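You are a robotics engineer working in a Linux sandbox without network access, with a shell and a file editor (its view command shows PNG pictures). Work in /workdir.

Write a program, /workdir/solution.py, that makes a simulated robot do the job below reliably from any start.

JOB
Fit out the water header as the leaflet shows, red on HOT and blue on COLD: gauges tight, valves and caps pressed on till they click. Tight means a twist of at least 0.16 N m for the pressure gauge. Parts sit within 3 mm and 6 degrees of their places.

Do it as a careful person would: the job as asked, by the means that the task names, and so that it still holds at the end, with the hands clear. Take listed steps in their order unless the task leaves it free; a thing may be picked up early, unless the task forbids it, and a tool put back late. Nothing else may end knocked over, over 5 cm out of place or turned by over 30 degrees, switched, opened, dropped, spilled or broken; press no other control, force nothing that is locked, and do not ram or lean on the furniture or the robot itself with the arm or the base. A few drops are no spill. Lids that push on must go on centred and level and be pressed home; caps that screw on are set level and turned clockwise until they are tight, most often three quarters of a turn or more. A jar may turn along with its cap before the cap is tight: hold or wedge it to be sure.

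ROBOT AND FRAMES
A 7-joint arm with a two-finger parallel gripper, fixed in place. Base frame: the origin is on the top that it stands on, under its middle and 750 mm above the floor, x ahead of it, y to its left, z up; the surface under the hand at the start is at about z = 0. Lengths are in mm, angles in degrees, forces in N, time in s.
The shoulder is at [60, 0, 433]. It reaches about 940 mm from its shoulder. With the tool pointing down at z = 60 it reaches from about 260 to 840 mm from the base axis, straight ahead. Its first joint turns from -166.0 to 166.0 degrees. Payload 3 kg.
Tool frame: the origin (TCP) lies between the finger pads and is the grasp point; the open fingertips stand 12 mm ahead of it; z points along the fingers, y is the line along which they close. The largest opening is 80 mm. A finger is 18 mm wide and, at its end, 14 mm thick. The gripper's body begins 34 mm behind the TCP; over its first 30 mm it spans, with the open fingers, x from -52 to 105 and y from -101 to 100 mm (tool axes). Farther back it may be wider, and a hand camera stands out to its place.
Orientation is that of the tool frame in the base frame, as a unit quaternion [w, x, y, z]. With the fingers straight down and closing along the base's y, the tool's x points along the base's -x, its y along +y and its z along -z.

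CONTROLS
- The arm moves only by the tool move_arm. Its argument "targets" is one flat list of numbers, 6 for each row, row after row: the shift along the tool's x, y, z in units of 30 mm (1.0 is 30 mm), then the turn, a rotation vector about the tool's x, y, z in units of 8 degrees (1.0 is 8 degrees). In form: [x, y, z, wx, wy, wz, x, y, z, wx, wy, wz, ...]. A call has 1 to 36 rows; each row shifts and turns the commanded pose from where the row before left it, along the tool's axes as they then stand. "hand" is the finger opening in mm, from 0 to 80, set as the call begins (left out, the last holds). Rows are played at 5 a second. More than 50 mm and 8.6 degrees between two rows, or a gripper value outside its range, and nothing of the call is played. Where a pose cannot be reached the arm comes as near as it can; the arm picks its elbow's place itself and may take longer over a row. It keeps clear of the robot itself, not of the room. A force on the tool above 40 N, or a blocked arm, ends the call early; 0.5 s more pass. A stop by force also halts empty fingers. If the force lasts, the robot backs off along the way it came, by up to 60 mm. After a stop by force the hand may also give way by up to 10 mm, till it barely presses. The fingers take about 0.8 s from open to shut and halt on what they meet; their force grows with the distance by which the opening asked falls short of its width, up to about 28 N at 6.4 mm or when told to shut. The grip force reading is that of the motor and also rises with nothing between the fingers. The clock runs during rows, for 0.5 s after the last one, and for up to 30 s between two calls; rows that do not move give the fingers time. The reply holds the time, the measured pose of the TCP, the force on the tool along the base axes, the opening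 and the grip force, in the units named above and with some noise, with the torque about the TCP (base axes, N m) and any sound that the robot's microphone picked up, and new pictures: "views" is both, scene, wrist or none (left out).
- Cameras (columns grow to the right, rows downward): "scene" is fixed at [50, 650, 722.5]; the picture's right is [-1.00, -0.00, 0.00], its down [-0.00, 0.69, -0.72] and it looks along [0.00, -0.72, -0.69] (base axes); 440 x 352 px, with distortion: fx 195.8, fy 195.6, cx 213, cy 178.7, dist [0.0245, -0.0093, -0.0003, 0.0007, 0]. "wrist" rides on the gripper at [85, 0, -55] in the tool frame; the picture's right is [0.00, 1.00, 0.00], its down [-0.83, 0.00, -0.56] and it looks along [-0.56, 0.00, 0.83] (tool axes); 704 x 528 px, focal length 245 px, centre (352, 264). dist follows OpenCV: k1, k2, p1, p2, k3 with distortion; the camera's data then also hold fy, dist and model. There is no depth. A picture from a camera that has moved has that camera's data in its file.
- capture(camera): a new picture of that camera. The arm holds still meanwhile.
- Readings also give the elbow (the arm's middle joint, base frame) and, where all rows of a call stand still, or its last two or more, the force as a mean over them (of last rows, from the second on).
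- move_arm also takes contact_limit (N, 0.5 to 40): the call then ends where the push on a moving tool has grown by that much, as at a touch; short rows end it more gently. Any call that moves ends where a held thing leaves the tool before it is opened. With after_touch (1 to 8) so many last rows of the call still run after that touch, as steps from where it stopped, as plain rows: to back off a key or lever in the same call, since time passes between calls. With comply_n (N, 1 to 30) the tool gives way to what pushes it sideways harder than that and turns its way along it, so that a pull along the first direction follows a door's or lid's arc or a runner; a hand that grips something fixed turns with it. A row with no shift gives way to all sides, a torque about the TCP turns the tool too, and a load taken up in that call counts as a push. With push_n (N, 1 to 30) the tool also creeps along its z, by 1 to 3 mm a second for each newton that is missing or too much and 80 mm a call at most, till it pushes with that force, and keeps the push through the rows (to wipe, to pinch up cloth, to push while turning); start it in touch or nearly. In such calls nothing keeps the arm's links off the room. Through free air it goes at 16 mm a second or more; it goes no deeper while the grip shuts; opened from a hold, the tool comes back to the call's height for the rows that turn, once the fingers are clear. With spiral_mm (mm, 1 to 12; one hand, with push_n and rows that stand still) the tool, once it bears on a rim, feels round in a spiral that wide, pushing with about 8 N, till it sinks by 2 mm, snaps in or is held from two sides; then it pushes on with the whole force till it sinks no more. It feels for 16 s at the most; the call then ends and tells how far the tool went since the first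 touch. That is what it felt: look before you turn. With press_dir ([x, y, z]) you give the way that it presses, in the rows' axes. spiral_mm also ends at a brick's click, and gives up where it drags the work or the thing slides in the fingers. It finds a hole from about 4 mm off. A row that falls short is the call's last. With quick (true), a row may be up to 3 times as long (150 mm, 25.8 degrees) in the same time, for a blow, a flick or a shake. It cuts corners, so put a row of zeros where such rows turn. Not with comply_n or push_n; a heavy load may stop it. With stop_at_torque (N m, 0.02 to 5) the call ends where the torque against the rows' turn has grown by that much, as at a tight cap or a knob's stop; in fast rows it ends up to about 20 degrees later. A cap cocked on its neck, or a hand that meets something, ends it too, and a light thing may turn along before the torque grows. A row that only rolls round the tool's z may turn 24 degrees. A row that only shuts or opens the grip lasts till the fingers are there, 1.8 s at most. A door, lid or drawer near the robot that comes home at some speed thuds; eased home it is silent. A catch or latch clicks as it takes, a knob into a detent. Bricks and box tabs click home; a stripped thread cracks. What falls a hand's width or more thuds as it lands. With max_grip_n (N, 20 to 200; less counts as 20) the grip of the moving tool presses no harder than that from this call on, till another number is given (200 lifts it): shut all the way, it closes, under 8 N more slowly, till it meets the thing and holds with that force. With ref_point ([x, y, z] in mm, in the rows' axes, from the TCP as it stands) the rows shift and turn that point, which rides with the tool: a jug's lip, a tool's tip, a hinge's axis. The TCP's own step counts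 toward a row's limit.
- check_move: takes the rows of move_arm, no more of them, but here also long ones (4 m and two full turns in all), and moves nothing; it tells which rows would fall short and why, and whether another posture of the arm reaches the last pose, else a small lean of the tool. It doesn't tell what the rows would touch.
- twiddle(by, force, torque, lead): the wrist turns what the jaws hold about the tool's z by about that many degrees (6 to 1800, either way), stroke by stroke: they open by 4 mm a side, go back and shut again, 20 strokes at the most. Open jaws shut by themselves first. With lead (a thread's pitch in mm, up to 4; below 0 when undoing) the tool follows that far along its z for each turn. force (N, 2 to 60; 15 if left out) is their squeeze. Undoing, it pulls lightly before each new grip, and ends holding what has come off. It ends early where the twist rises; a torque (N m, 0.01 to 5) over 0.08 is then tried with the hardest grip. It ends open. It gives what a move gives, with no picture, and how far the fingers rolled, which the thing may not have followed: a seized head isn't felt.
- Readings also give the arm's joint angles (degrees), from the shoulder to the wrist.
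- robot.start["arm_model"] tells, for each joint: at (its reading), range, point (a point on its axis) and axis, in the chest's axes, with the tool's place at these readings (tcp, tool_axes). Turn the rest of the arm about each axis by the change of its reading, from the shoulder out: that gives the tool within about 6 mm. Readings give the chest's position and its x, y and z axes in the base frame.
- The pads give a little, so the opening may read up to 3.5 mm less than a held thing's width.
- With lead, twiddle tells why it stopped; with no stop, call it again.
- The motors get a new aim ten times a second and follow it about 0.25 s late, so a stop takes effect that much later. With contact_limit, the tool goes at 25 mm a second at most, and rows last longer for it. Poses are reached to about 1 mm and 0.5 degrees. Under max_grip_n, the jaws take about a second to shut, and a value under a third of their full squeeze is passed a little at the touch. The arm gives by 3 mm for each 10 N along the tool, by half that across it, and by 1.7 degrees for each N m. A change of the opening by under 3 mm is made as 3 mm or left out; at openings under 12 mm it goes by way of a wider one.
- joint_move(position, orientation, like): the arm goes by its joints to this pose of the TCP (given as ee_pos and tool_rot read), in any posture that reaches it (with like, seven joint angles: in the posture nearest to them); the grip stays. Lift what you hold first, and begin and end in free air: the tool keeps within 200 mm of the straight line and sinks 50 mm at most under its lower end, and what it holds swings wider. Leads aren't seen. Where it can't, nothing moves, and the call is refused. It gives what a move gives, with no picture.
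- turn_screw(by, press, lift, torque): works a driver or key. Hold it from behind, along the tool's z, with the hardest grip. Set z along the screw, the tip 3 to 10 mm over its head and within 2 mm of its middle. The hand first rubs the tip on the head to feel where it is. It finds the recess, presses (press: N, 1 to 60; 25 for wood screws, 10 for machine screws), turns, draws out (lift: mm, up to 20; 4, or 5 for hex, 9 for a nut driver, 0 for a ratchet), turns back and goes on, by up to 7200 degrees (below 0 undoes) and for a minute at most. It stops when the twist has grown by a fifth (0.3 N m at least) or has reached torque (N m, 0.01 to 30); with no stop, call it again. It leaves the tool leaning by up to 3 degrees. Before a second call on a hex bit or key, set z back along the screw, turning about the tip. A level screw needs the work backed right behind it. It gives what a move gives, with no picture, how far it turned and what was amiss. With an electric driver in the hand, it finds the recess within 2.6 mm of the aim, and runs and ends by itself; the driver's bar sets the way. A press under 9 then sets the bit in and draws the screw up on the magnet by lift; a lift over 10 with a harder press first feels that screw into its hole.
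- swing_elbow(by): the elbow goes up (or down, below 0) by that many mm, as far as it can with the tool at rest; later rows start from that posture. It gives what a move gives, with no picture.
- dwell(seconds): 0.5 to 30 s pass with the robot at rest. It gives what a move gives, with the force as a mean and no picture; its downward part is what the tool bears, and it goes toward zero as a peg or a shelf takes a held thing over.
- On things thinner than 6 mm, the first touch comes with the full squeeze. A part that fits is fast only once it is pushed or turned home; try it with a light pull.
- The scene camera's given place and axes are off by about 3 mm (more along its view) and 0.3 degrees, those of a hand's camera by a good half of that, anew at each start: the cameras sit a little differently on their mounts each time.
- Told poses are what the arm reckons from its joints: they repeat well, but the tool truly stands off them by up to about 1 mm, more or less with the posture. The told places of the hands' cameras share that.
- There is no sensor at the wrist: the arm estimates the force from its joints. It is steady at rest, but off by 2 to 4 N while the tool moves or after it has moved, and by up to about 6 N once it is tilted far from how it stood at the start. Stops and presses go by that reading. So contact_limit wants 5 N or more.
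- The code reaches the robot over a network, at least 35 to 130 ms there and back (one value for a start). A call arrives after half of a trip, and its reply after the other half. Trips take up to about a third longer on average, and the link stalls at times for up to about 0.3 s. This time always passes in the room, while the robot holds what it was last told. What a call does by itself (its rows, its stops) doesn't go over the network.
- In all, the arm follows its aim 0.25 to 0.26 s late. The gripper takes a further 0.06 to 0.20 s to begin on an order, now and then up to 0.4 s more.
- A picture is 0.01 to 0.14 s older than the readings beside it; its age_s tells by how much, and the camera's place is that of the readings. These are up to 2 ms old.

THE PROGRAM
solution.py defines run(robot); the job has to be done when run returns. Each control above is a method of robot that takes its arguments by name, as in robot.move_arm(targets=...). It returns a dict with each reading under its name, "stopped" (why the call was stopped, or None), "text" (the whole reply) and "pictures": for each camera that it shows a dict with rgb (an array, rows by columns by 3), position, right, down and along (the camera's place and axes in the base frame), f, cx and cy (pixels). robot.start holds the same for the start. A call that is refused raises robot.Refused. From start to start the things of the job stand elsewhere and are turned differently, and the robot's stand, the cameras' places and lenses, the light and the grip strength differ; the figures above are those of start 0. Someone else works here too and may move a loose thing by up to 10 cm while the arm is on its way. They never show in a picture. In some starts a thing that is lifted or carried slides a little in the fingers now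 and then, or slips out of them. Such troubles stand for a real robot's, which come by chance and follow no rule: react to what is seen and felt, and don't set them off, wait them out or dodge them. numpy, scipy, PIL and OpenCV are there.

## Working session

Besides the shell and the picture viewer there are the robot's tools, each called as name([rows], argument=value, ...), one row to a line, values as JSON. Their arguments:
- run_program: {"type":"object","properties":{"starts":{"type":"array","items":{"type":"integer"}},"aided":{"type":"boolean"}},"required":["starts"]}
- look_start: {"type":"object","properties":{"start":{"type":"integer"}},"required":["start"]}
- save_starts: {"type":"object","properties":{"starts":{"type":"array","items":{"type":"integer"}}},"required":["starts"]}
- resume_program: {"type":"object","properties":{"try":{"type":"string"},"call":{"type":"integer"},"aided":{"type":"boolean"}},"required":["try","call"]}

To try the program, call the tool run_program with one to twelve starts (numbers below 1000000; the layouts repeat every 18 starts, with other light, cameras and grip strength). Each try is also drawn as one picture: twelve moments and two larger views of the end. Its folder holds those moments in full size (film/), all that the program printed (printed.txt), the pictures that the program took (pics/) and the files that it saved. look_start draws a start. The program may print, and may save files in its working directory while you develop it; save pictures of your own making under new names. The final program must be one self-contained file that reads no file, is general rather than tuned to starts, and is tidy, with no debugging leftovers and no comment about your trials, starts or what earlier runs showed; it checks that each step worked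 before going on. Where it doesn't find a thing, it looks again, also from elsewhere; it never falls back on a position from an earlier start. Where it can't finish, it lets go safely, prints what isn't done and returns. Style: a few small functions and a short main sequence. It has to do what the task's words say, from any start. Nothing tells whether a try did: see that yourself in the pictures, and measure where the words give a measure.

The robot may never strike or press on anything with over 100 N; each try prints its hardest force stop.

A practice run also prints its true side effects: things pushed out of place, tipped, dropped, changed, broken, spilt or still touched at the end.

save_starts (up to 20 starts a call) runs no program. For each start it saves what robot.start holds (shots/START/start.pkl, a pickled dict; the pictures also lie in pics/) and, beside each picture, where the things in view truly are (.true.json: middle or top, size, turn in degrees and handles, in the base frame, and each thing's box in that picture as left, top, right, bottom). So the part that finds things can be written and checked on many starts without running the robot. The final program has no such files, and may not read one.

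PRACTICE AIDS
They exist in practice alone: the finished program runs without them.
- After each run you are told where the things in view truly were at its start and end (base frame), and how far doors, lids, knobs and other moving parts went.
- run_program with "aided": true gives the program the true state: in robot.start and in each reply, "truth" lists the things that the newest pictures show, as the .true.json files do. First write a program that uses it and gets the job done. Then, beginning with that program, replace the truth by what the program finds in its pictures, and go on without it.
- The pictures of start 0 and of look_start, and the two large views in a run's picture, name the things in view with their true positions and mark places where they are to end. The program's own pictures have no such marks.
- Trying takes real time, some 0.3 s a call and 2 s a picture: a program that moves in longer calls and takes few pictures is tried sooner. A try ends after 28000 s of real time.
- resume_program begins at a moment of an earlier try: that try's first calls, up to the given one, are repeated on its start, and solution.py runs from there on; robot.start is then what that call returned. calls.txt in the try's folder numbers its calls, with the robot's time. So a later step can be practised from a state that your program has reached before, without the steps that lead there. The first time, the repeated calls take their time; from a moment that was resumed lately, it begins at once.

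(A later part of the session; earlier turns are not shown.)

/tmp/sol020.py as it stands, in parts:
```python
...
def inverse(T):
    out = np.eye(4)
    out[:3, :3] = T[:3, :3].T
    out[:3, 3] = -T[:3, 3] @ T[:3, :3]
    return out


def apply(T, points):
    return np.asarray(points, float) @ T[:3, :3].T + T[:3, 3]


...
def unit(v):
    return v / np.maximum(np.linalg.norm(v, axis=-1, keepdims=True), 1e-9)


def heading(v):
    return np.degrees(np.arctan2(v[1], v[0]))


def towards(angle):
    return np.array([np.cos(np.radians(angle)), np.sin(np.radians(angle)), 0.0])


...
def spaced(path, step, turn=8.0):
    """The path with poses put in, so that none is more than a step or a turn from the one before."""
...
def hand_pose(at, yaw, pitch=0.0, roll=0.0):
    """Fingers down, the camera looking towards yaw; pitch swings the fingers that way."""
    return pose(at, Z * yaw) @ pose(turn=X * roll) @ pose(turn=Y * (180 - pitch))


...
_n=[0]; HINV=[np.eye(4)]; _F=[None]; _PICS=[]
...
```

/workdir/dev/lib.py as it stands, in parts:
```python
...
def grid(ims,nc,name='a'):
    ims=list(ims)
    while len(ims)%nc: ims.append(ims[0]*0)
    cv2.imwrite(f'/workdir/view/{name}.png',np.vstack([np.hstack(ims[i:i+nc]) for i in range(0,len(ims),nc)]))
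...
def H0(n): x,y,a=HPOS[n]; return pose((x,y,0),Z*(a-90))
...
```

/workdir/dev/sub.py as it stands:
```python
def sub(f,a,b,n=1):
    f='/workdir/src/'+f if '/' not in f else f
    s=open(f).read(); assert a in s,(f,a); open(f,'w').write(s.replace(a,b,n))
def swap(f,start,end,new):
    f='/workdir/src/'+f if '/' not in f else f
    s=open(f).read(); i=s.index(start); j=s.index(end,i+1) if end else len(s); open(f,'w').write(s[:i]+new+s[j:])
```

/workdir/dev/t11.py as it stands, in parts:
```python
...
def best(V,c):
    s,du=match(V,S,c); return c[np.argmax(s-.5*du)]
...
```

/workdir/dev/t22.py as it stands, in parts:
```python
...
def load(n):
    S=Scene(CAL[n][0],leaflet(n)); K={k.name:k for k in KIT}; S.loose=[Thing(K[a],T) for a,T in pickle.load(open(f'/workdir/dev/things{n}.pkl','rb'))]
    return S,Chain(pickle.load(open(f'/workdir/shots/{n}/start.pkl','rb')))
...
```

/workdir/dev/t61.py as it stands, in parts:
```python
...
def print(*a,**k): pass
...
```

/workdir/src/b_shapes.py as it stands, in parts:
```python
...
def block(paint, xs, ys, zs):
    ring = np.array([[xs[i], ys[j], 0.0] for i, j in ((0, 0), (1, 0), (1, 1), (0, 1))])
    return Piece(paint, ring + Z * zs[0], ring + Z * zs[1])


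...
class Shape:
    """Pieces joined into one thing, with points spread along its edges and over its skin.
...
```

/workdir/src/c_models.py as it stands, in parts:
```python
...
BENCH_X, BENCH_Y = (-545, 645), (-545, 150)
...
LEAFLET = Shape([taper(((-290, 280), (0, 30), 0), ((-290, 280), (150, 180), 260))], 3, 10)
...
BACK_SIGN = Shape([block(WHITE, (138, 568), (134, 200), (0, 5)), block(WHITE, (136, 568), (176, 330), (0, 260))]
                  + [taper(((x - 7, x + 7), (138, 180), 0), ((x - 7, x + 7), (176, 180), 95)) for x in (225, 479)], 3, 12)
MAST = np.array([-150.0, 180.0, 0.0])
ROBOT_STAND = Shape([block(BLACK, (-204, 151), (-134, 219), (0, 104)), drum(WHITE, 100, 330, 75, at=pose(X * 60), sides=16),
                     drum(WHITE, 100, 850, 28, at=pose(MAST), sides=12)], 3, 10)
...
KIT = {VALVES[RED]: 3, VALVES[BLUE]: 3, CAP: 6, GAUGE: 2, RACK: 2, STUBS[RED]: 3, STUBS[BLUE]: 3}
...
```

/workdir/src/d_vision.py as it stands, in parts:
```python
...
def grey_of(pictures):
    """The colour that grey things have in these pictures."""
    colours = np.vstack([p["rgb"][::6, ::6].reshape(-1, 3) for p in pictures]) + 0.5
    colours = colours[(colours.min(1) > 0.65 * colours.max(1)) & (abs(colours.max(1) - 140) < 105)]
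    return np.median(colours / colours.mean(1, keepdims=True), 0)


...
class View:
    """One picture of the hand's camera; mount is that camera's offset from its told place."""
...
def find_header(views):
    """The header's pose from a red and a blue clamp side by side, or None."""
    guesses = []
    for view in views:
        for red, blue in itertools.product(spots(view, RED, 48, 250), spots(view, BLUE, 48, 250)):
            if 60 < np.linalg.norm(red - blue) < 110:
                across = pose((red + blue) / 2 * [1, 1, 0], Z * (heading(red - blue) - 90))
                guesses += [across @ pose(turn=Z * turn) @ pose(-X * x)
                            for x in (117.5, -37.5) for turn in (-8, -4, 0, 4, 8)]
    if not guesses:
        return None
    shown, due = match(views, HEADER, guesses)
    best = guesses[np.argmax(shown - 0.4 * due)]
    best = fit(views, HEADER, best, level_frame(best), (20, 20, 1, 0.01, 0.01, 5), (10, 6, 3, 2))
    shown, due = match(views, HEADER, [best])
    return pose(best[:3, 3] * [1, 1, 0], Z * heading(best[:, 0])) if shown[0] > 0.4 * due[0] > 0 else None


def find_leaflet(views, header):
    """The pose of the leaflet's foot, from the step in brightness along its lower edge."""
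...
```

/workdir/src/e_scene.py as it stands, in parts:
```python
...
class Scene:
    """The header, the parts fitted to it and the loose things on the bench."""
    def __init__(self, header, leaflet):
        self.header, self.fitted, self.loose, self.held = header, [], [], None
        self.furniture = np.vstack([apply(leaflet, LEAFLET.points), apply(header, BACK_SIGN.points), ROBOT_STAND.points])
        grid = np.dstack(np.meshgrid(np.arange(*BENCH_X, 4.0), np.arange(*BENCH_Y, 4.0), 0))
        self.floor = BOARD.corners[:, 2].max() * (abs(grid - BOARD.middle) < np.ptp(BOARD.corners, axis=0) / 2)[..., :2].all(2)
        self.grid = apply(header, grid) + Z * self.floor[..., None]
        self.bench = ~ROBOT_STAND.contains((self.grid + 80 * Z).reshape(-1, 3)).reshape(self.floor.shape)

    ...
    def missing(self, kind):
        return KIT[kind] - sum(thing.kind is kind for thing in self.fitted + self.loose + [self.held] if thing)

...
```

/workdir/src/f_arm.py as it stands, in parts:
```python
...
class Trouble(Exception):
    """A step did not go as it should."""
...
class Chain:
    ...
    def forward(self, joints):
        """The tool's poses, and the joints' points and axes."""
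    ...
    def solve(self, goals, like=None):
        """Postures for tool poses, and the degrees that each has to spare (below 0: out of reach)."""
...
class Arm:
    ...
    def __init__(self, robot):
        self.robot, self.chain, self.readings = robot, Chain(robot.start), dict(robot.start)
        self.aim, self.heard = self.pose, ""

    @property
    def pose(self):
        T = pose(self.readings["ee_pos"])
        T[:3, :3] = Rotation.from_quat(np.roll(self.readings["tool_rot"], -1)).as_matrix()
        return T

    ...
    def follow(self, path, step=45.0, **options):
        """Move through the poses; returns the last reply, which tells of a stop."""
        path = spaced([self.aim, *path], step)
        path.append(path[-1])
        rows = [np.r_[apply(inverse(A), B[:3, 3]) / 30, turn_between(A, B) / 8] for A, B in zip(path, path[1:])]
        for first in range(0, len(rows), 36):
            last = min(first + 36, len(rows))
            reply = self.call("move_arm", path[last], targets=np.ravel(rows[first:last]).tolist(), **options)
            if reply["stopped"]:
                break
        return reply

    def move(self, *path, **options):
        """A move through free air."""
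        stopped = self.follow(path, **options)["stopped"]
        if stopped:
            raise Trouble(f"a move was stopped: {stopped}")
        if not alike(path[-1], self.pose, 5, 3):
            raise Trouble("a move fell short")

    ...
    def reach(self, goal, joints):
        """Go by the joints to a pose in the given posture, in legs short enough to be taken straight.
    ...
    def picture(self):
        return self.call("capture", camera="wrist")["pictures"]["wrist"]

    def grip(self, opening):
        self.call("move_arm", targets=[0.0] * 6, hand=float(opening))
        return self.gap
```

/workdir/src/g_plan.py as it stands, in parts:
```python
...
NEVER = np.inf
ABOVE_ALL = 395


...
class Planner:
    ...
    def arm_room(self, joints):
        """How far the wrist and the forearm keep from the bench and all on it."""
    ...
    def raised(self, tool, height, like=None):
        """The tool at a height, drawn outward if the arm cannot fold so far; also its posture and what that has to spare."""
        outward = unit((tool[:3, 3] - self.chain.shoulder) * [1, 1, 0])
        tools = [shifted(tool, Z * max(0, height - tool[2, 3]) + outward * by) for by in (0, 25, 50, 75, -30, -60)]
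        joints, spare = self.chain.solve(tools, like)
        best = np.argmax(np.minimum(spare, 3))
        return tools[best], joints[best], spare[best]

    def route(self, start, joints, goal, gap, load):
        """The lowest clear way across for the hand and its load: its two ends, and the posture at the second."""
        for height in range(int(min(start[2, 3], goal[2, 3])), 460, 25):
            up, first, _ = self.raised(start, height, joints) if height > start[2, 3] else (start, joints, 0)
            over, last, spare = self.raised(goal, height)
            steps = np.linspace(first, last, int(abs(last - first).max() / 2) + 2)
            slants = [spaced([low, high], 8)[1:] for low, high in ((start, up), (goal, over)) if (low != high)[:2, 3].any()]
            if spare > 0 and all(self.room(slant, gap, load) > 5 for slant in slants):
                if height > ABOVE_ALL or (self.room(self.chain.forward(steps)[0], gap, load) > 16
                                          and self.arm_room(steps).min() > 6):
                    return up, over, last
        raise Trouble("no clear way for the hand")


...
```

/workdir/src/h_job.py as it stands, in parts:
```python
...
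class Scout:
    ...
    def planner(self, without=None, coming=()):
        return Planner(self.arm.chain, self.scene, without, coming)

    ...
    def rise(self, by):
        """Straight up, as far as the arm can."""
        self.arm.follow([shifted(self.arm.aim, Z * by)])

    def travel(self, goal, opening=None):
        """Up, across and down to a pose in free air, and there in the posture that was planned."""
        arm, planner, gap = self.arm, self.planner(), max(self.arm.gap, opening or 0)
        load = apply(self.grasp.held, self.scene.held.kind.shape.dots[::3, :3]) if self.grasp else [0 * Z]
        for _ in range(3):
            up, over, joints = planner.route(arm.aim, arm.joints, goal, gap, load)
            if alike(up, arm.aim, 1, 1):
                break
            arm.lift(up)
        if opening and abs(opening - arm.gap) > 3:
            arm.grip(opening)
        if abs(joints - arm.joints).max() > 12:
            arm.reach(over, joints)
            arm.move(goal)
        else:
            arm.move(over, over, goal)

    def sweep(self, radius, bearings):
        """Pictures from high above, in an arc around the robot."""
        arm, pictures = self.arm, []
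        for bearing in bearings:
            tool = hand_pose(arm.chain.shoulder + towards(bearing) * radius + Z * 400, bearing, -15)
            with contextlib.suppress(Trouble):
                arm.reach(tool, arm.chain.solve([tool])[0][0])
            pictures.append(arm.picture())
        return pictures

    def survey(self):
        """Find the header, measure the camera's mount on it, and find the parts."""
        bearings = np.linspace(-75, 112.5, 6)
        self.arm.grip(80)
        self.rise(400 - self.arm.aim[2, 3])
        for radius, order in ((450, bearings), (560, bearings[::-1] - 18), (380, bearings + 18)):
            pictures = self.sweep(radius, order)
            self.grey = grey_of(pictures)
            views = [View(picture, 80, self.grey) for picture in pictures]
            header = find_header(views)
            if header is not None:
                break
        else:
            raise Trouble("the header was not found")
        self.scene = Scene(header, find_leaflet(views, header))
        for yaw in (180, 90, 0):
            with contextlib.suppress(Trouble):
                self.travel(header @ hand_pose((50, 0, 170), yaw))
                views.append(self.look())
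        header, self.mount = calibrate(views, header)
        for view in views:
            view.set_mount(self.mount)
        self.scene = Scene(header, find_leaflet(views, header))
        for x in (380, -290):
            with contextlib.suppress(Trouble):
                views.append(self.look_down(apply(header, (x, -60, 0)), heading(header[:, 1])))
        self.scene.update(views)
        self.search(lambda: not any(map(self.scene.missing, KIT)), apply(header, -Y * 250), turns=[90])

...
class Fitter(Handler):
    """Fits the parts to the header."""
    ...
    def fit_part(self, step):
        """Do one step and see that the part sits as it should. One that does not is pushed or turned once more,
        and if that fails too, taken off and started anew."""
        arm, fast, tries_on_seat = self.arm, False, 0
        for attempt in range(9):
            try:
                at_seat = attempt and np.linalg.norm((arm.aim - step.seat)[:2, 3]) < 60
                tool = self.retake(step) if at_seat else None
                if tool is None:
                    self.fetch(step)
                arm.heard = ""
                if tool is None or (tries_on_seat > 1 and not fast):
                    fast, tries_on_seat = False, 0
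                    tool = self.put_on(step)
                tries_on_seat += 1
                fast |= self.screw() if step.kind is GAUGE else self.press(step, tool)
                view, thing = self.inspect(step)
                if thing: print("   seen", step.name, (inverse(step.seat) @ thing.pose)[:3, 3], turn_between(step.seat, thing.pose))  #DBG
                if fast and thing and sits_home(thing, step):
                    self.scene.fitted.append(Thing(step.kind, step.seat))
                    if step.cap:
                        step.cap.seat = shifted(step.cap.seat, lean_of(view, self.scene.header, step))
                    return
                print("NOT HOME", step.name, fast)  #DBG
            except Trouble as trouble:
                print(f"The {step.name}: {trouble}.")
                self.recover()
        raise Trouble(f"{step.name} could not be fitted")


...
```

View /workdir/view/s0.png

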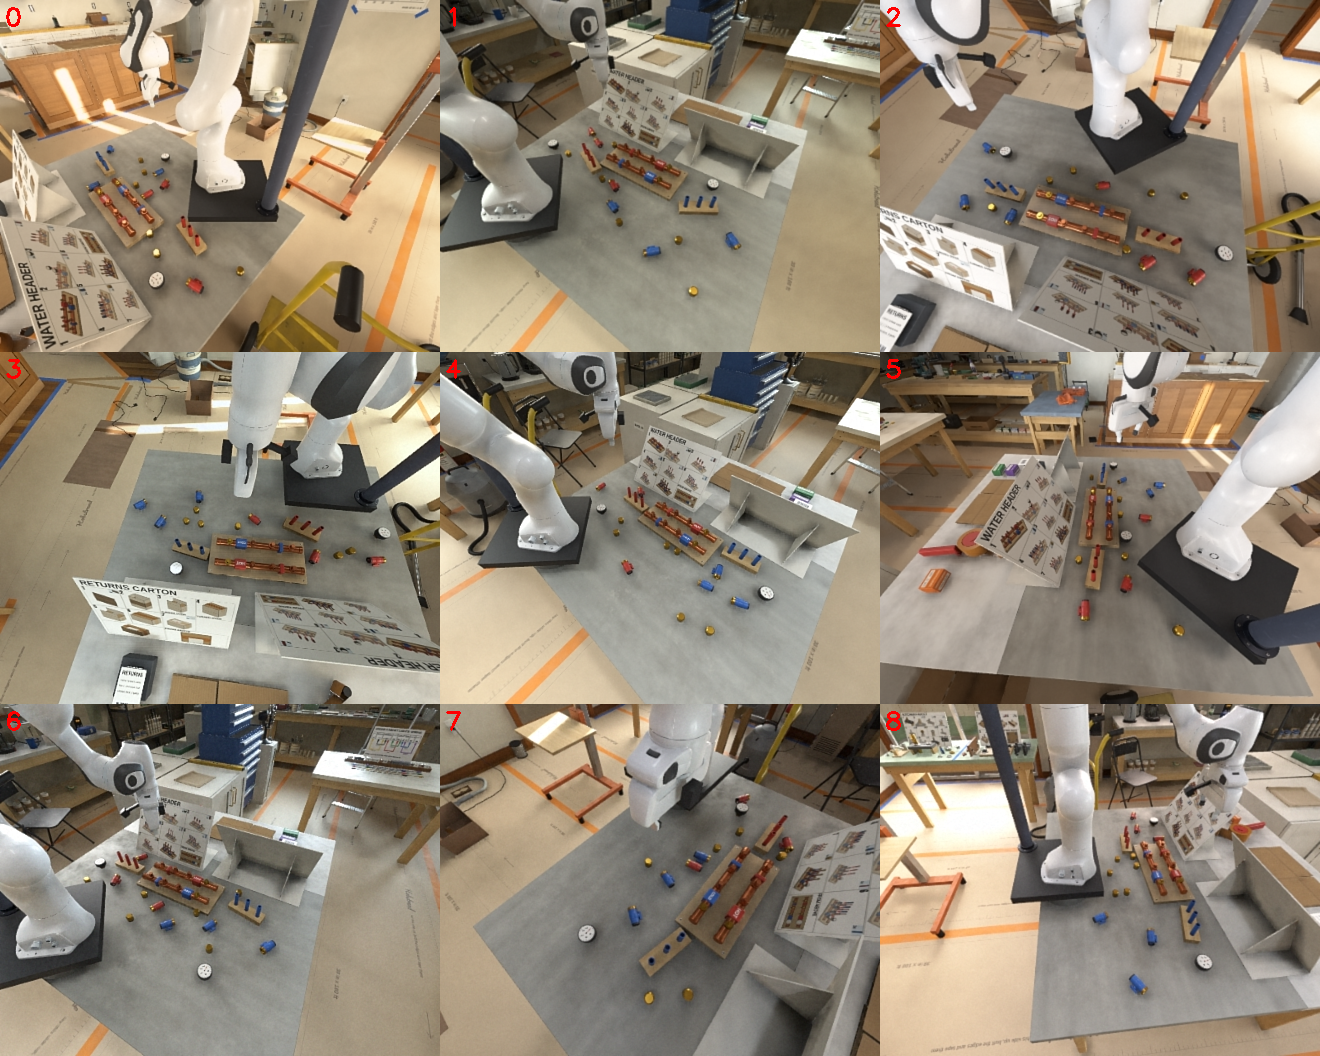

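View /workdir/view/s1.png

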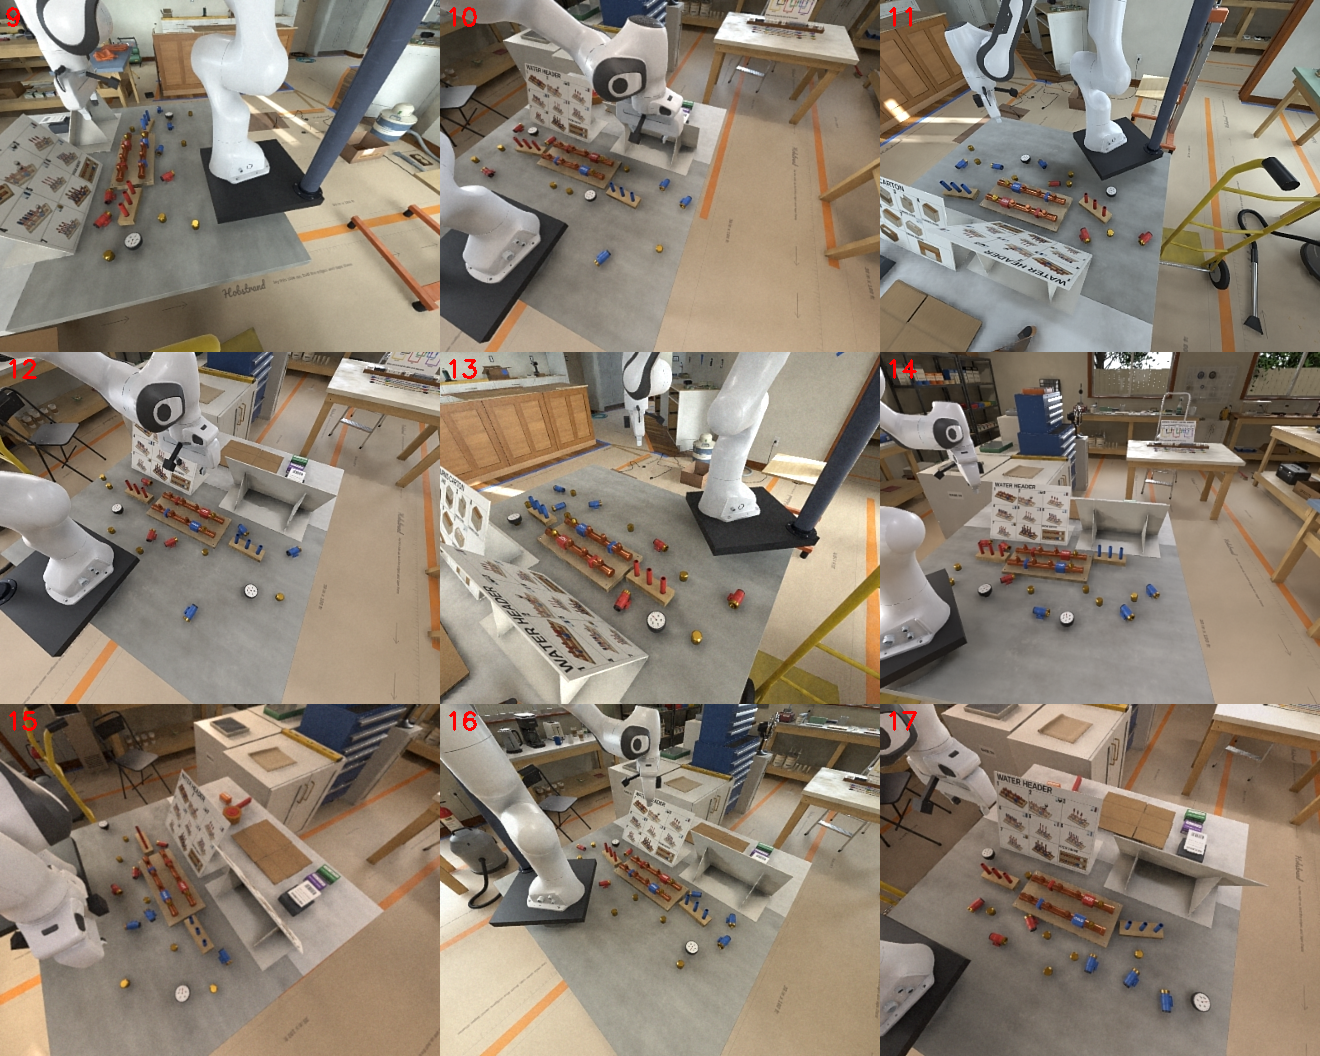

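```bash
cd /workdir; cat > dev/t64.py <<'E'
exec(open('/workdir/dev/lib.py').read())
ims=[]
for n,crop in ((0,(220,200,440,352)),(11,(220,120,440,272)),(2,(220,160,440,312)),(15,(0,0,220,152))):
    im=cv2.imread(f'/workdir/shots/{n}/pics/000_scene.png')[crop[1]:crop[3],crop[0]:crop[2]]
    ims.append(cv2.resize(im,None,fx=3,fy=3,interpolation=cv2.INTER_CUBIC))
grid(ims,2)
print(json.load(open('/workdir/shots/0/pics/000_scene.json')))
E
python3 dev/t64.py; head -40 runs/033_start7/calls.txt | cut -c1-200; head -30 runs/033_start7/log.txt | cut -c1-250
```

```text
{'position': [50.0, 650.0, 722.5], 'right': [-1.0, -0.0022, 0.0], 'down': [-0.0015, 0.6942, -0.7198], 'along': [0.0016, -0.7198, -0.6942], 'f': 195.8, 'cx': 213.0, 'cy': 178.7, 'fy': 195.6, 'dist': [0.0245, -0.0093, -0.0003, 0.0007, 0], 'model': 'radial', 'age_s': 0.019}
1 0.8 s move_arm
2 2.1 s move_arm
3 3.6 s joint_move
4 5.2 s joint_move
5 5.2 s capture
6 7.2 s joint_move
7 7.2 s capture
8 9.8 s joint_move
9 9.8 s capture
10 11.7 s joint_move
11 11.7 s capture
12 14.3 s joint_move
13 14.3 s capture
14 15.9 s joint_move
15 17.5 s joint_move
16 17.6 s capture
17 21.1 s joint_move
18 22.9 s joint_move
19 24.0 s joint_move
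20 25.1 s joint_move
21 27.1 s move_arm
22 28.3 s joint_move
23 29.4 s joint_move
24 46.8 s move_arm
25 48.0 s move_arm
26 49.1 s joint_move
27 50.0 s move_arm
28 52.5 s joint_move
29 53.4 s move_arm
30 55.7 s joint_move
31 56.6 s move_arm
32 58.9 s joint_move
33 59.8 s move_arm
34 62.1 s joint_move
35 63.0 s move_arm
36 65.2 s joint_move
37 66.1 s move_arm
38 68.2 s joint_move
39 69.2 s move_arm
40 71.5 s joint_move
 #1 move_arm {'hand': 80.0} t 0.8 p [ 222.3 -378.5  275.9] F [0.0, 0.0, 0.0] gap 79.9 j [-66  -7  -1 154   0  34 -67]  
 #2 move_arm {} t 2.1 p [ 221.8 -377.8  400.4] F [2.2, -0.4, -1.9] gap 79.9 j [-65 -22  -2 146  -1  55 -66]  
 #3 joint_move {} t 3.6 p [ 199.5 -407.9  401.7] F [1.9, -1.3, -2.2] gap 79.9 j [-70 -14  -1 137   0  64 -33]  
 #4 joint_move {} t 5.2 p [ 176.4 -434.7  400. ] F [1.3, -0.1, 0.0] gap 79.9 j [-74  -6  -2 128   0  73   0]  
 #5 picture 1
 #6 joint_move {} t 7.2 p [ 417.  -274.1  399.8] F [1.0, -1.4, -0.4] gap 79.9 j [-40  -6   2 128   0  73   0]  
 #7 picture 2
 #8 joint_move {} t 9.8 p [509.8  -0.1 399.6] F [1.4, 1.3, 0.1] gap 79.9 j [ -5  -6   5 128   0  73   0]  
 #9 picture 3
 #10 joint_move {} t 11.7 p [416.3 274.2 400.4] F [0.8, -0.4, 0.2] gap 79.9 j [ 35  -6   2 128   0  73   0]  
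 #11 picture 4
 #12 joint_move {} t 14.3 p [177.  434.3 400.4] F [-0.2, -0.7, -0.6] gap 79.9 j [ 72  -6   3 128   0  73   0]  
 #13 picture 5
 #14 joint_move {} t 15.9 p [ 31.5 449.2 402.3] F [2.4, 0.5, -0.2] gap 79.9 j [100  -6  -7 128  -1  73   1]  
 #15 joint_move {} t 17.5 p [-111.9  415.4  400.3] F [2.4, -0.1, 1.2] gap 79.9 j [131  -6 -18 128  -2  73   2]  
 #16 picture 6
 #17 joint_move {} t 21.1 p [285.4 426.6 323. ] F [-0.1, 11.3, 5.3] gap 79.9 j [ 73   2 -10 131  -2  56 -42]  
 #18 joint_move {} t 22.9 p [465.4 275.2 277.9] F [-0.5, 6.8, -1.7] gap 79.9 j [ 42   6  -7 134  -4  46 -64] the force on the tool passed its limit at 40 N (the readings are from after the stop); the {'stops so far': '1, the hardest at 40 N'}
 #19 joint_move {} t 24.0 p [472.2 270.9 276.7] F [0.1, 6.8, -0.6] gap 79.9 j [ 42   7  -7 134  -5  45 -64] the force on the tool passed its limit at 43 N (the readings are from after the stop); the {'stops so far': '2, the hardest at 43 N'}
 #20 joint_move {} t 25.1 p [475.  271.1 276. ] F [0.4, 6.3, -0.7] gap 79.9 j [ 42   7  -7 133  -6  45 -59] the force on the tool passed its limit at 48 N (the readings are from after the stop); the {'stops so far': '3, the hardest at 48 N'}
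 #21 move_arm {} t 27.1 p [474.4 270.5 293.8] F [1.1, 7.2, -2.8] gap 79.9 j [ 42   5  -7 133  -6  48 -60]  {'stops so far': '3, the hardest at 48 N'}
 #22 joint_move {} t 28.3 p [486.2 266.  294.2] F [2.5, 7.1, -0.1] gap 79.9 j [ 41   6  -8 131  -8  48 -59] the force on the tool passed its limit at 44 N (the readings are from after the stop); the {'stops so far': '4, the hardest at 48 N'}
 #23 joint_move {} t 29.4 p [484.4 263.3 295. ] F [1.6, 6.3, 0.5] gap 79.9 j [ 41   6  -7 131  -8  50 -57] the force on the tool passed its limit at 47 N (the readings are from after the stop); the {'stops so far': '5, the hardest at 48 N'}
header [ 439.79 -250.26] -90.05799460854628 missing {}
take gauge on HOT [ 437.95 -252.72   19.41] 0 [28. -3.  0.  0.  0. 18.  0.] 0.0 True
 #24 move_arm {} t 46.8 p [-513.9   43.6  295.7] F [1.2, 7.1, -2.5] gap 79.9 j [ 41   6  -7 131  -8  50 -57]  {'stops so far': '5, the hardest at 48 N'}
 #25 move_arm {'hand': 68.0} t 48.0 p [-513.8   43.7  295.8] F [1.0, 6.6, -2.1] gap 68.0 j [ 41   6  -7 132  -8  49 -57]  {'stops so far': '5, the hardest at 48 N'}
 #26 joint_move {} t 49.1 p [-512.5   53.   296.2] F [2.4, 6.8, 0.7] gap 68.0 j [ 41   7  -7 130  -9  50 -57] the force on the tool passed its limit at 45 N (the readings are from after the stop); the {'stops so far': '6, the hardest at 48 N'}
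The gauge on HOT: a move was stopped: the force on the tool passed its limit at 45 N (the readings are from after the stop); the commanded pose is now the measured one.
 #27 move_arm {} t 50.0 p [-512.9   52.6  310.3] F [5.9, 7.5, 3.2] gap 68.7 j [ 40   6  -7 130  -8  52 -58] stopped in row 2: the force on the tool passed its limit at 40 N (the readings are from af {'stops so far': '7, the hardest at 48 N'}
```

View /workdir/view/a.png

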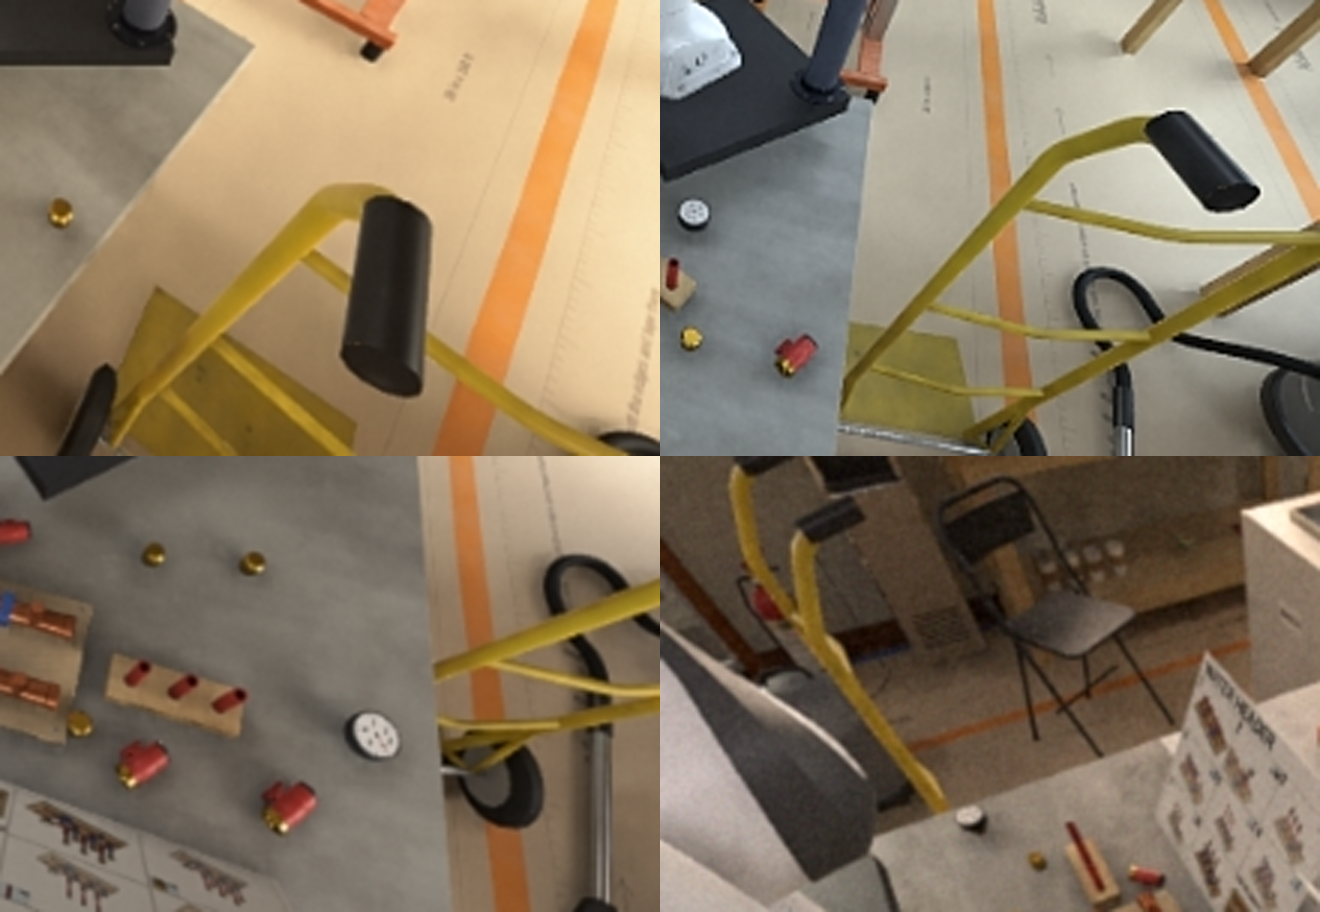

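```bash
cd /workdir; cat > dev/t65.py <<'E'
exec(open('/workdir/dev/lib.py').read())
def ray(n,px):
    c=json.load(open(f'/workdir/shots/{n}/pics/000_scene.json'))
    K=np.array([[c['f'],0,c['cx']],[0,c.get('fy',c['f']),c['cy']],[0,0,1]])
    u=cv2.undistortPoints(np.array([[px]],float),K,np.array(c.get('dist',[0]*5),float))[0,0]
    d=np.array(c['right'])*u[0]+np.array(c['down'])*u[1]+np.array(c['along'])
    H=inverse(H0(n)); return apply(H,c['position']),unit(H[:3,:3]@d)
def tri(obs):
    A=0;b=0
    for n,px in obs:
        o,d=ray(n,px); M=np.eye(3)-np.outer(d,d); A=A+M; b=b+M@o
    p=np.linalg.solve(A,b); return p,[round(np.linalg.norm(np.cross(p-ray(n,px)[0],ray(n,px)[1])),1) for n,px in obs]
print(tri([(0,(351.7,271.7)),(11,(388.3,161.7)),(15,(48.3,25.3))]))
print(tri([(0,(347.3,322.7)),(11,(410.7,185)),(15,(66,17.3))]))
print('crossbar',tri([(0,(220+305/3,200+252/3)),(11,(220+368/3,120+203/3))]))
print('crossbar2',tri([(0,(220+215/3,200+340/3)),(11,(220+270/3,120+305/3))]))
for n in range(18): print(n, apply(inverse(H0(n)),[60,0,0]), [tuple(apply(inverse(H0(n)),np.array([60,0,0])+towards(b)*450)[:2].round().astype(int).tolist()) for b in np.linspace(-75,112.5,6)])
E
python3 dev/t65.py
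```

```text
(array([-693.15, -141.73,  391.07]), [np.float64(3.1), np.float64(4.0), np.float64(1.4)])
(array([-710.57,  -61.66,  400.86]), [np.float64(2.4), np.float64(2.2), np.float64(0.5)])
crossbar (array([-694.77, -206.5 ,  191.87]), [np.float64(4.1), np.float64(4.1)])
crossbar2 (array([-698.77, -207.78,  -93.4 ]), [np.float64(4.2), np.float64(4.2)])
0 [-157.36 -348.65    0.  ] [(233, -573), (289, -289), (160, -30), (-100, 98), (-383, 41), (-574, -177)]
1 [-157.82 -397.69    0.  ] [(232, -622), (288, -339), (160, -79), (-99, 49), (-383, -8), (-574, -226)]
2 [  42.63 -399.92    0.  ] [(432, -625), (489, -341), (361, -82), (102, 46), (-182, -10), (-373, -228)]
3 [-140.05 -441.2     0.  ] [(-24, -876), (217, -715), (310, -441), (217, -167), (-24, -7), (-312, -25)]
4 [-256.7  -397.57    0.  ] [(133, -623), (190, -340), (62, -80), (-197, 48), (-481, -7), (-672, -225)]
5 [-159.55 -350.47    0.  ] [(230, -575), (287, -291), (158, -32), (-101, 96), (-385, 39), (-576, -179)]
6 [-107.43 -396.53    0.  ] [(282, -623), (339, -339), (212, -79), (-47, 49), (-331, -6), (-523, -223)]
7 [-250.   -378.76    0.  ] [(185, -262), (24, -22), (-250, 71), (-524, -22), (-685, -262), (-666, -551)]
8 [  98.12 -378.88    0.  ] [(533, -262), (372, -22), (98, 71), (-176, -22), (-337, -262), (-318, -551)]
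9 [-200.82 -380.99    0.  ] [(234, -266), (74, -25), (-199, 69), (-474, -23), (-635, -263), (-617, -552)]
10 [  98.88 -377.24    0.  ] [(534, -261), (373, -20), (99, 73), (-175, -20), (-336, -261), (-317, -549)]
11 [-159.3  -398.91    0.  ] [(230, -624), (287, -340), (159, -81), (-101, 47), (-384, -9), (-575, -227)]
12 [-100.34 -379.72    0.  ] [(335, -264), (174, -23), (-100, 70), (-374, -22), (-535, -263), (-516, -551)]
13 [-253.34 -393.46    0.  ] [(137, -617), (193, -333), (64, -74), (-196, 53), (-480, -4), (-670, -223)]
14 [-207.66 -396.14    0.  ] [(182, -622), (239, -338), (111, -78), (-148, 50), (-432, -6), (-623, -223)]
15 [-150.51 -380.51    0.  ] [(284, -264), (123, -24), (-151, 69), (-424, -24), (-585, -264), (-566, -553)]
16 [-107.18 -346.02    0.  ] [(282, -572), (339, -288), (212, -28), (-48, 100), (-331, 44), (-523, -173)]
17 [-250.11 -380.14    0.  ] [(185, -265), (25, -24), (-248, 70), (-523, -22), (-684, -262), (-667, -551)]
```

```bash
cd /workdir; cat dev/sub.py; cat dev/dbg.py; ls dev | tr '\n' ' '; cat dev/t53.py
```

```text
def sub(f,a,b,n=1):
    f='/workdir/src/'+f if '/' not in f else f
    s=open(f).read(); assert a in s,(f,a); open(f,'w').write(s.replace(a,b,n))
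def swap(f,start,end,new):
    f='/workdir/src/'+f if '/' not in f else f
    s=open(f).read(); i=s.index(start); j=s.index(end,i+1) if end else len(s); open(f,'w').write(s[:i]+new+s[j:])


np.set_printoptions(precision=2,suppress=True,linewidth=220,legacy='1.25')
import pickle,time,builtins,traceback
_LOG=open('log.txt','w')
def print(*a,**k):
    builtins.print(*a,file=_LOG,flush=True)
    if not str(a[0]).startswith((' ','take','clear','header')): builtins.print(*a)
KNOWN={'time_s','ee_pos','tool_rot','wrist_force','wrist_torque','finger_gap','finger_force','joint angles','elbow','chest position','chest axes','stopped','text','pictures','truth',"joints allow a turn about the tool's z of",'mean force'}
_n=[0]; HINV=[np.eye(4)]; _F=[None]; _PICS=[]
class _Spy:
    def __init__(s,r): s.r=r; s.start=r.start; s.Refused=r.Refused
    def __getattr__(s,control):
        def go(**o):
            l=getattr(s.r,control)(**o); _n[0]+=1; f=_F[0]
            if control!='capture':
                print(f' #{_n[0]}',control,{k:v for k,v in o.items() if k not in('targets','position','orientation','like')},'t',l['time_s'],'p',apply(HINV[0],l['ee_pos']).round(1),'F',l['wrist_force'],'gap',l['finger_gap'],'j',np.round(l['joint angles']).astype(int),(l['stopped'] or '')[:90],{k:str(v)[:150] for k,v in l.items() if k not in KNOWN and not k.startswith('stopped in')} or '')
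            else:
                print(f' #{_n[0]} picture',len(_PICS)+1)
                sc=f.scene; pk=lambda ts:[(t.kind.name,t.pose) for t in ts]
                _PICS.append(dict(n=_n[0],gap=f.arm.gap,joints=f.arm.joints,truth=l.get('truth'),mount=f.mount,grey=f.grey,header=sc and sc.header,loose=sc and pk(sc.loose),fitted=sc and pk(sc.fitted),held=f.grasp and (f.grasp.thing.kind.name,f.grasp.held,f.grasp.way,f.grasp.thing.pose)))
                pickle.dump(_PICS,open('pics.pkl','wb'))
            return l
        return go
_init=Scout.__init__
def _dbg_init(s,robot):
    _F[0]=s; _init(s,_Spy(robot))
Scout.__init__=_dbg_init
_survey=Scout.survey
def _dbg_survey(s):
    _survey(s); HINV[0]=inverse(s.scene.header)
    print('header',s.scene.header[:2,3],heading(s.scene.header[:,0]),'missing',{k.name:s.scene.missing(k) for k in KIT if s.scene.missing(k)})
    pickle.dump((s.scene.header,s.mount,s.grey,[(t.kind.name,t.pose) for t in s.scene.loose],s.scene.furniture),open('survey.pkl','wb'))
Scout.survey=_dbg_survey
_run=run
def run(robot):
    _run(robot); f=_F[0]
    f.travel(f.scene.header@hand_pose((40,-110,300),90,0),80); l=f.arm.call('capture',camera='wrist')
    print('calls',_n[0],'t',f.arm.readings['time_s'],'cpu',round(time.process_time()))
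base.py calib.pkl collect.py dbg.py exp1.py exp2.py exp3.py exp4.py exp5.py exp6.py exp7.py exp8.py exp_common.py g.py leaf0.pkl leaf1.pkl leaf10.pkl leaf11.pkl leaf12.pkl leaf13.pkl leaf14.pkl leaf15.pkl leaf16.pkl leaf17.pkl leaf2.pkl leaf3.pkl leaf4.pkl leaf5.pkl leaf6.pkl leaf7.pkl leaf8.pkl leaf9.pkl lib.py models.py mont.py resume.py shapefit.py sheet.py sub.py t1.py t10.py t11.py t12.py t13.py t14.py t15.py t16.py t17.py t18.py t19.py t2.py t20.py t21.py t22.py t23.py t24.py t25.py t3.py t30.py t31.py t32.py t33.py t34.py t35.py t36.py t37.py t38.py t39.py t4.py t40.py t41.py t42.py t43.py t44.py t45.py t46.py t47.py t48.py t49.py t5.py t50.py t51.py t52.py t53.py t54.py t55.py t56.py t57.py t58.py t59.py t6.py t60.py t61.py t62.py t63.py t64.py t65.py t7.py t8.py t9.py things0.pkl things1.pkl things10.pkl things11.pkl things12.pkl things13.pkl things14.pkl things15.pkl things16.pkl things17.pkl things2.pkl things3.pkl things4.pkl things5.pkl things6.pkl things7.pkl things8.pkl things9.pkl exec(open('/workdir/dev/lib.py').read())
import time
def survey_views(run):
    P=runlog(run); s=pickle.load(open(f'/workdir/runs/{run}/survey.pkl','rb'))
    V=[]
    for p in P[:11]:
        p['mount']=s[1]; p['grey']=s[2]; V.append(viewof(p))
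    return P,s,V
if __name__=='__main__':
  run='030_start4'; P,s,V=survey_views(run); hd=s[0]; H=inverse(hd)
  S=Scene(hd,find_leaflet(V,hd)); S.explain(V)
  W=[v.colourless() for v in V]
  for t in S.guesses(W,RACK,0,0):
    b=best_views(W,t)
    if not b: continue
    u=settle(b,t)
    print(apply(H,t.centre),heading((H@t.pose)[:,0]),[W.index(v)+1 for v in b],'->',apply(H,u.centre),heading((H@u.pose)[:,0]),judge(W,u),[round(agreement(v,RACK.shape,u.pose),2) for v in b])
    for dx in (-24,-12,12,24):
        u=settle(b,Thing(RACK,t.pose@pose(X*dx))); print('    ',dx,apply(H,u.centre),judge(W,u),[round(agreement(v,RACK.shape,u.pose),2) for v in b])
```

```bash
cd /workdir; cat > /tmp/e.py <<'E'
exec(open('/workdir/dev/sub.py').read())
sub('c_models.py','''MAST = np.array''','''SACK_TRUCK = Shape([block(BLACK, (-730, -665), (-260, -30), (0, 425))], 3, 12)
MAST = np.array''')
sub('e_scene.py','''        self.furniture = np.vstack([apply(leaflet, LEAFLET.points), apply(header, BACK_SIGN.points), ROBOT_STAND.points])
''','''        self.furniture = np.vstack([apply(leaflet, LEAFLET.points), apply(header, BACK_SIGN.points),
                                    apply(header, SACK_TRUCK.points), ROBOT_STAND.points])
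''')
sub('d_vision.py','''    return pose(best[:3, 3] * [1, 1, 0], Z * heading(best[:, 0])) if shown[0] > 0.4 * due[0] > 0 else None
''','''    print("   header", shown, due, best[:3, 3])  #DBG
    return pose(best[:3, 3] * [1, 1, 0], Z * heading(best[:, 0])) if shown[0] > 0.4 * due[0] > 1000 else None
''')
swap('h_job.py','    def sweep(self','        self.scene = Scene(header, find_leaflet(views, header))\n        for yaw','''    def overview(self, bearing, radius, height):
        """A picture from high above."""
        tool = hand_pose(self.arm.chain.shoulder + towards(bearing) * radius + Z * height, bearing, -15)
        with contextlib.suppress(Trouble):
            self.arm.reach(tool, self.arm.chain.solve([tool])[0][0])
        return self.arm.picture()

    def spot_header(self):
        """The header's rough pose, seen from so high up that the hand is clear of what stands beside the bench."""
        pictures = []
        self.rise(ABOVE_ROOM - self.arm.aim[2, 3])
        for radius, bearing in itertools.product((450, 510, 390), (0, -45, 45, 90)):
            pictures.append(self.overview(bearing, radius, ABOVE_ROOM))
            self.grey = grey_of(pictures)
            header = find_header([View(picture, self.arm.gap, self.grey) for picture in pictures[-4:]])
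            if header is not None:
                return header
        raise Trouble("the header was not found")

    def sweep(self, header, radius=450):
        """Views from an arc around the robot that ends short of the bench's left end."""
        along, to_end = heading(header[:, 0]), BENCH_X[0] + 80 - apply(inverse(header), self.arm.chain.shoulder)[0]
        arc = np.clip([along - 10, along + np.degrees(np.arccos(np.clip(to_end / radius, -1, 1)))], -75, 112)
        pictures = [self.overview(bearing, radius, 400) for bearing in np.linspace(*arc, 6)]
        self.grey = grey_of(pictures)
        return [View(picture, self.arm.gap, self.grey) for picture in pictures]

    def survey(self):
        """Find the header, measure the camera's mount on it, and find the parts."""
        self.arm.grip(80)
        header = self.spot_header()
        views = self.sweep(header)
        header = header if (closer := find_header(views)) is None else closer
''')
sub('h_job.py','''            up, over, joints = planner.route(arm.aim, arm.joints, goal, gap, load)
''','''            up, over, joints = planner.route(arm.aim, arm.joints, goal, gap, load, ABOVE_PARTS + 80 * arm.knocks)
''')
sub('h_job.py','''        """Up, across and down to a pose in free air, and there in the posture that was planned."""
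''','''        """Up, across and down to a pose in free air, in the posture that was planned; higher after each knock."""
''')
sub('h_job.py','''        arm, fast, tries_on_seat = self.arm, False, 0
''','''        arm, fast, tries_on_seat = self.arm, False, 0
        arm.knocks = 0
''')
sub('g_plan.py','ABOVE_ALL = 395\n','ABOVE_PARTS, ABOVE_BENCH, ABOVE_ROOM = 105, 395, 480\n')
swap('g_plan.py','    def route(self','        raise Trouble("no clear way','''    def route(self, start, joints, goal, gap, load, least):
        """The lowest clear way across for the hand and its load, neither of them under the least height:
        its two ends, and the posture at the second."""
        least = min(least + start[2, 3] - apply(start, load)[:, 2].min(), ABOVE_BENCH)
        for height in range(int(max(least, min(start[2, 3], goal[2, 3], 450))), 460, 25):
            up, first, _ = self.raised(start, height, joints) if height > start[2, 3] else (start, joints, 0)
            over, last, spare = self.raised(goal, height)
            steps = np.linspace(first, last, int(abs(last - first).max() / 2) + 2)
            slants = [spaced([low, high], 8)[1:] for low, high in ((start, up), (goal, over)) if (low != high)[:2, 3].any()]
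            if spare > 0 and all(self.room(slant, gap, load) > 5 for slant in slants):
                room = self.room(self.chain.forward(steps)[0], gap, load)
                if room > 5 if height > ABOVE_BENCH else room > 16 and self.arm_room(steps).min() > 6:
                    return up, over, last
''')
sub('f_arm.py','''        self.aim, self.heard = self.pose, ""
''','''        self.aim, self.heard, self.knocks = self.pose, "", 0
''')
sub('f_arm.py','''        stopped = self.follow(path, **options)["stopped"]
        if stopped:
            raise Trouble(f"a move was stopped: {stopped}")
        if not''','''        self.expect_free(self.follow(path, **options))
        if not''')
sub('f_arm.py','''            if reply["stopped"]:
                raise Trouble(f"a move was stopped: {reply['stopped']}")
''','''            self.expect_free(reply)
''')
sub('f_arm.py','''    def move(self, *path''','''    def expect_free(self, reply):
        if reply["stopped"]:
            self.knocks += 1
            raise Trouble("the arm met something on its way")

    def move(self, *path''')
E
python3 /tmp/e.py; cat dev/exp8.py; cat > dev/exp9.py <<'E'

def run(robot):
    f=Fitter(robot); f.survey()
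    print('calls',_n[0],'t',f.arm.readings['time_s'],'cpu',round(time.process_time()),'knocks',f.arm.knocks,'pics',len(_PICS),'missing',{k.name:f.scene.missing(k) for k in KIT if f.scene.missing(k)})
E
./build.sh dev/exp9.py
```

```text
import re
np.set_printoptions(precision=1,suppress=True,linewidth=200)
def run(robot):
    arm=Arm(robot); ch=arm.chain
    arm.move(shifted(arm.aim,Z*(420-arm.aim[2,3])))
    def jm(T,like):
        q=np.roll(Rotation.from_matrix(T[:3,:3]).as_quat(),1)
        o=dict(like=list(map(float,like))) if like is not None else {}
        try:
            r=arm.call('joint_move',T,position=T[:3,3].tolist(),orientation=q.tolist(),**o); return 'ok '+str(np.round(arm.joints).astype(int))+str(r['stopped'] or '')+' elbow '+str(np.round(r['elbow']))
        except robot.Refused as e: return 'REFUSED '+str(e)[:70]
    home=hand_pose((205,509,440),70,-10); qh=ch.solve([home])[0][0]
    arm.reach(home,qh)
    for at in [(-90,381,420),(-90,381,350),(-128,371,350),(-218,403,350),(-260,500,350),(-55,263,350),(-30,330,420)]:
        for yaw,pitch in ((90,-10),(120,-30),(30,0)):
            T=hand_pose(at,yaw,pitch); q,sp=ch.solve([T]); q=q[0]
            el=ch.forward(q[None])[1][0,3]
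            if sp[0]<0: print(at,yaw,pitch,'unreachable'); continue
            r=jm(T,q); print(at,yaw,pitch,np.round(q).astype(int),np.round(el),r)
            if r.startswith('REF'): print('      free:',jm(T,None))
            r=jm(home,qh)
            if r.startswith('REF'): print('      back:',r,jm(home,None))
1728 solution.py
```

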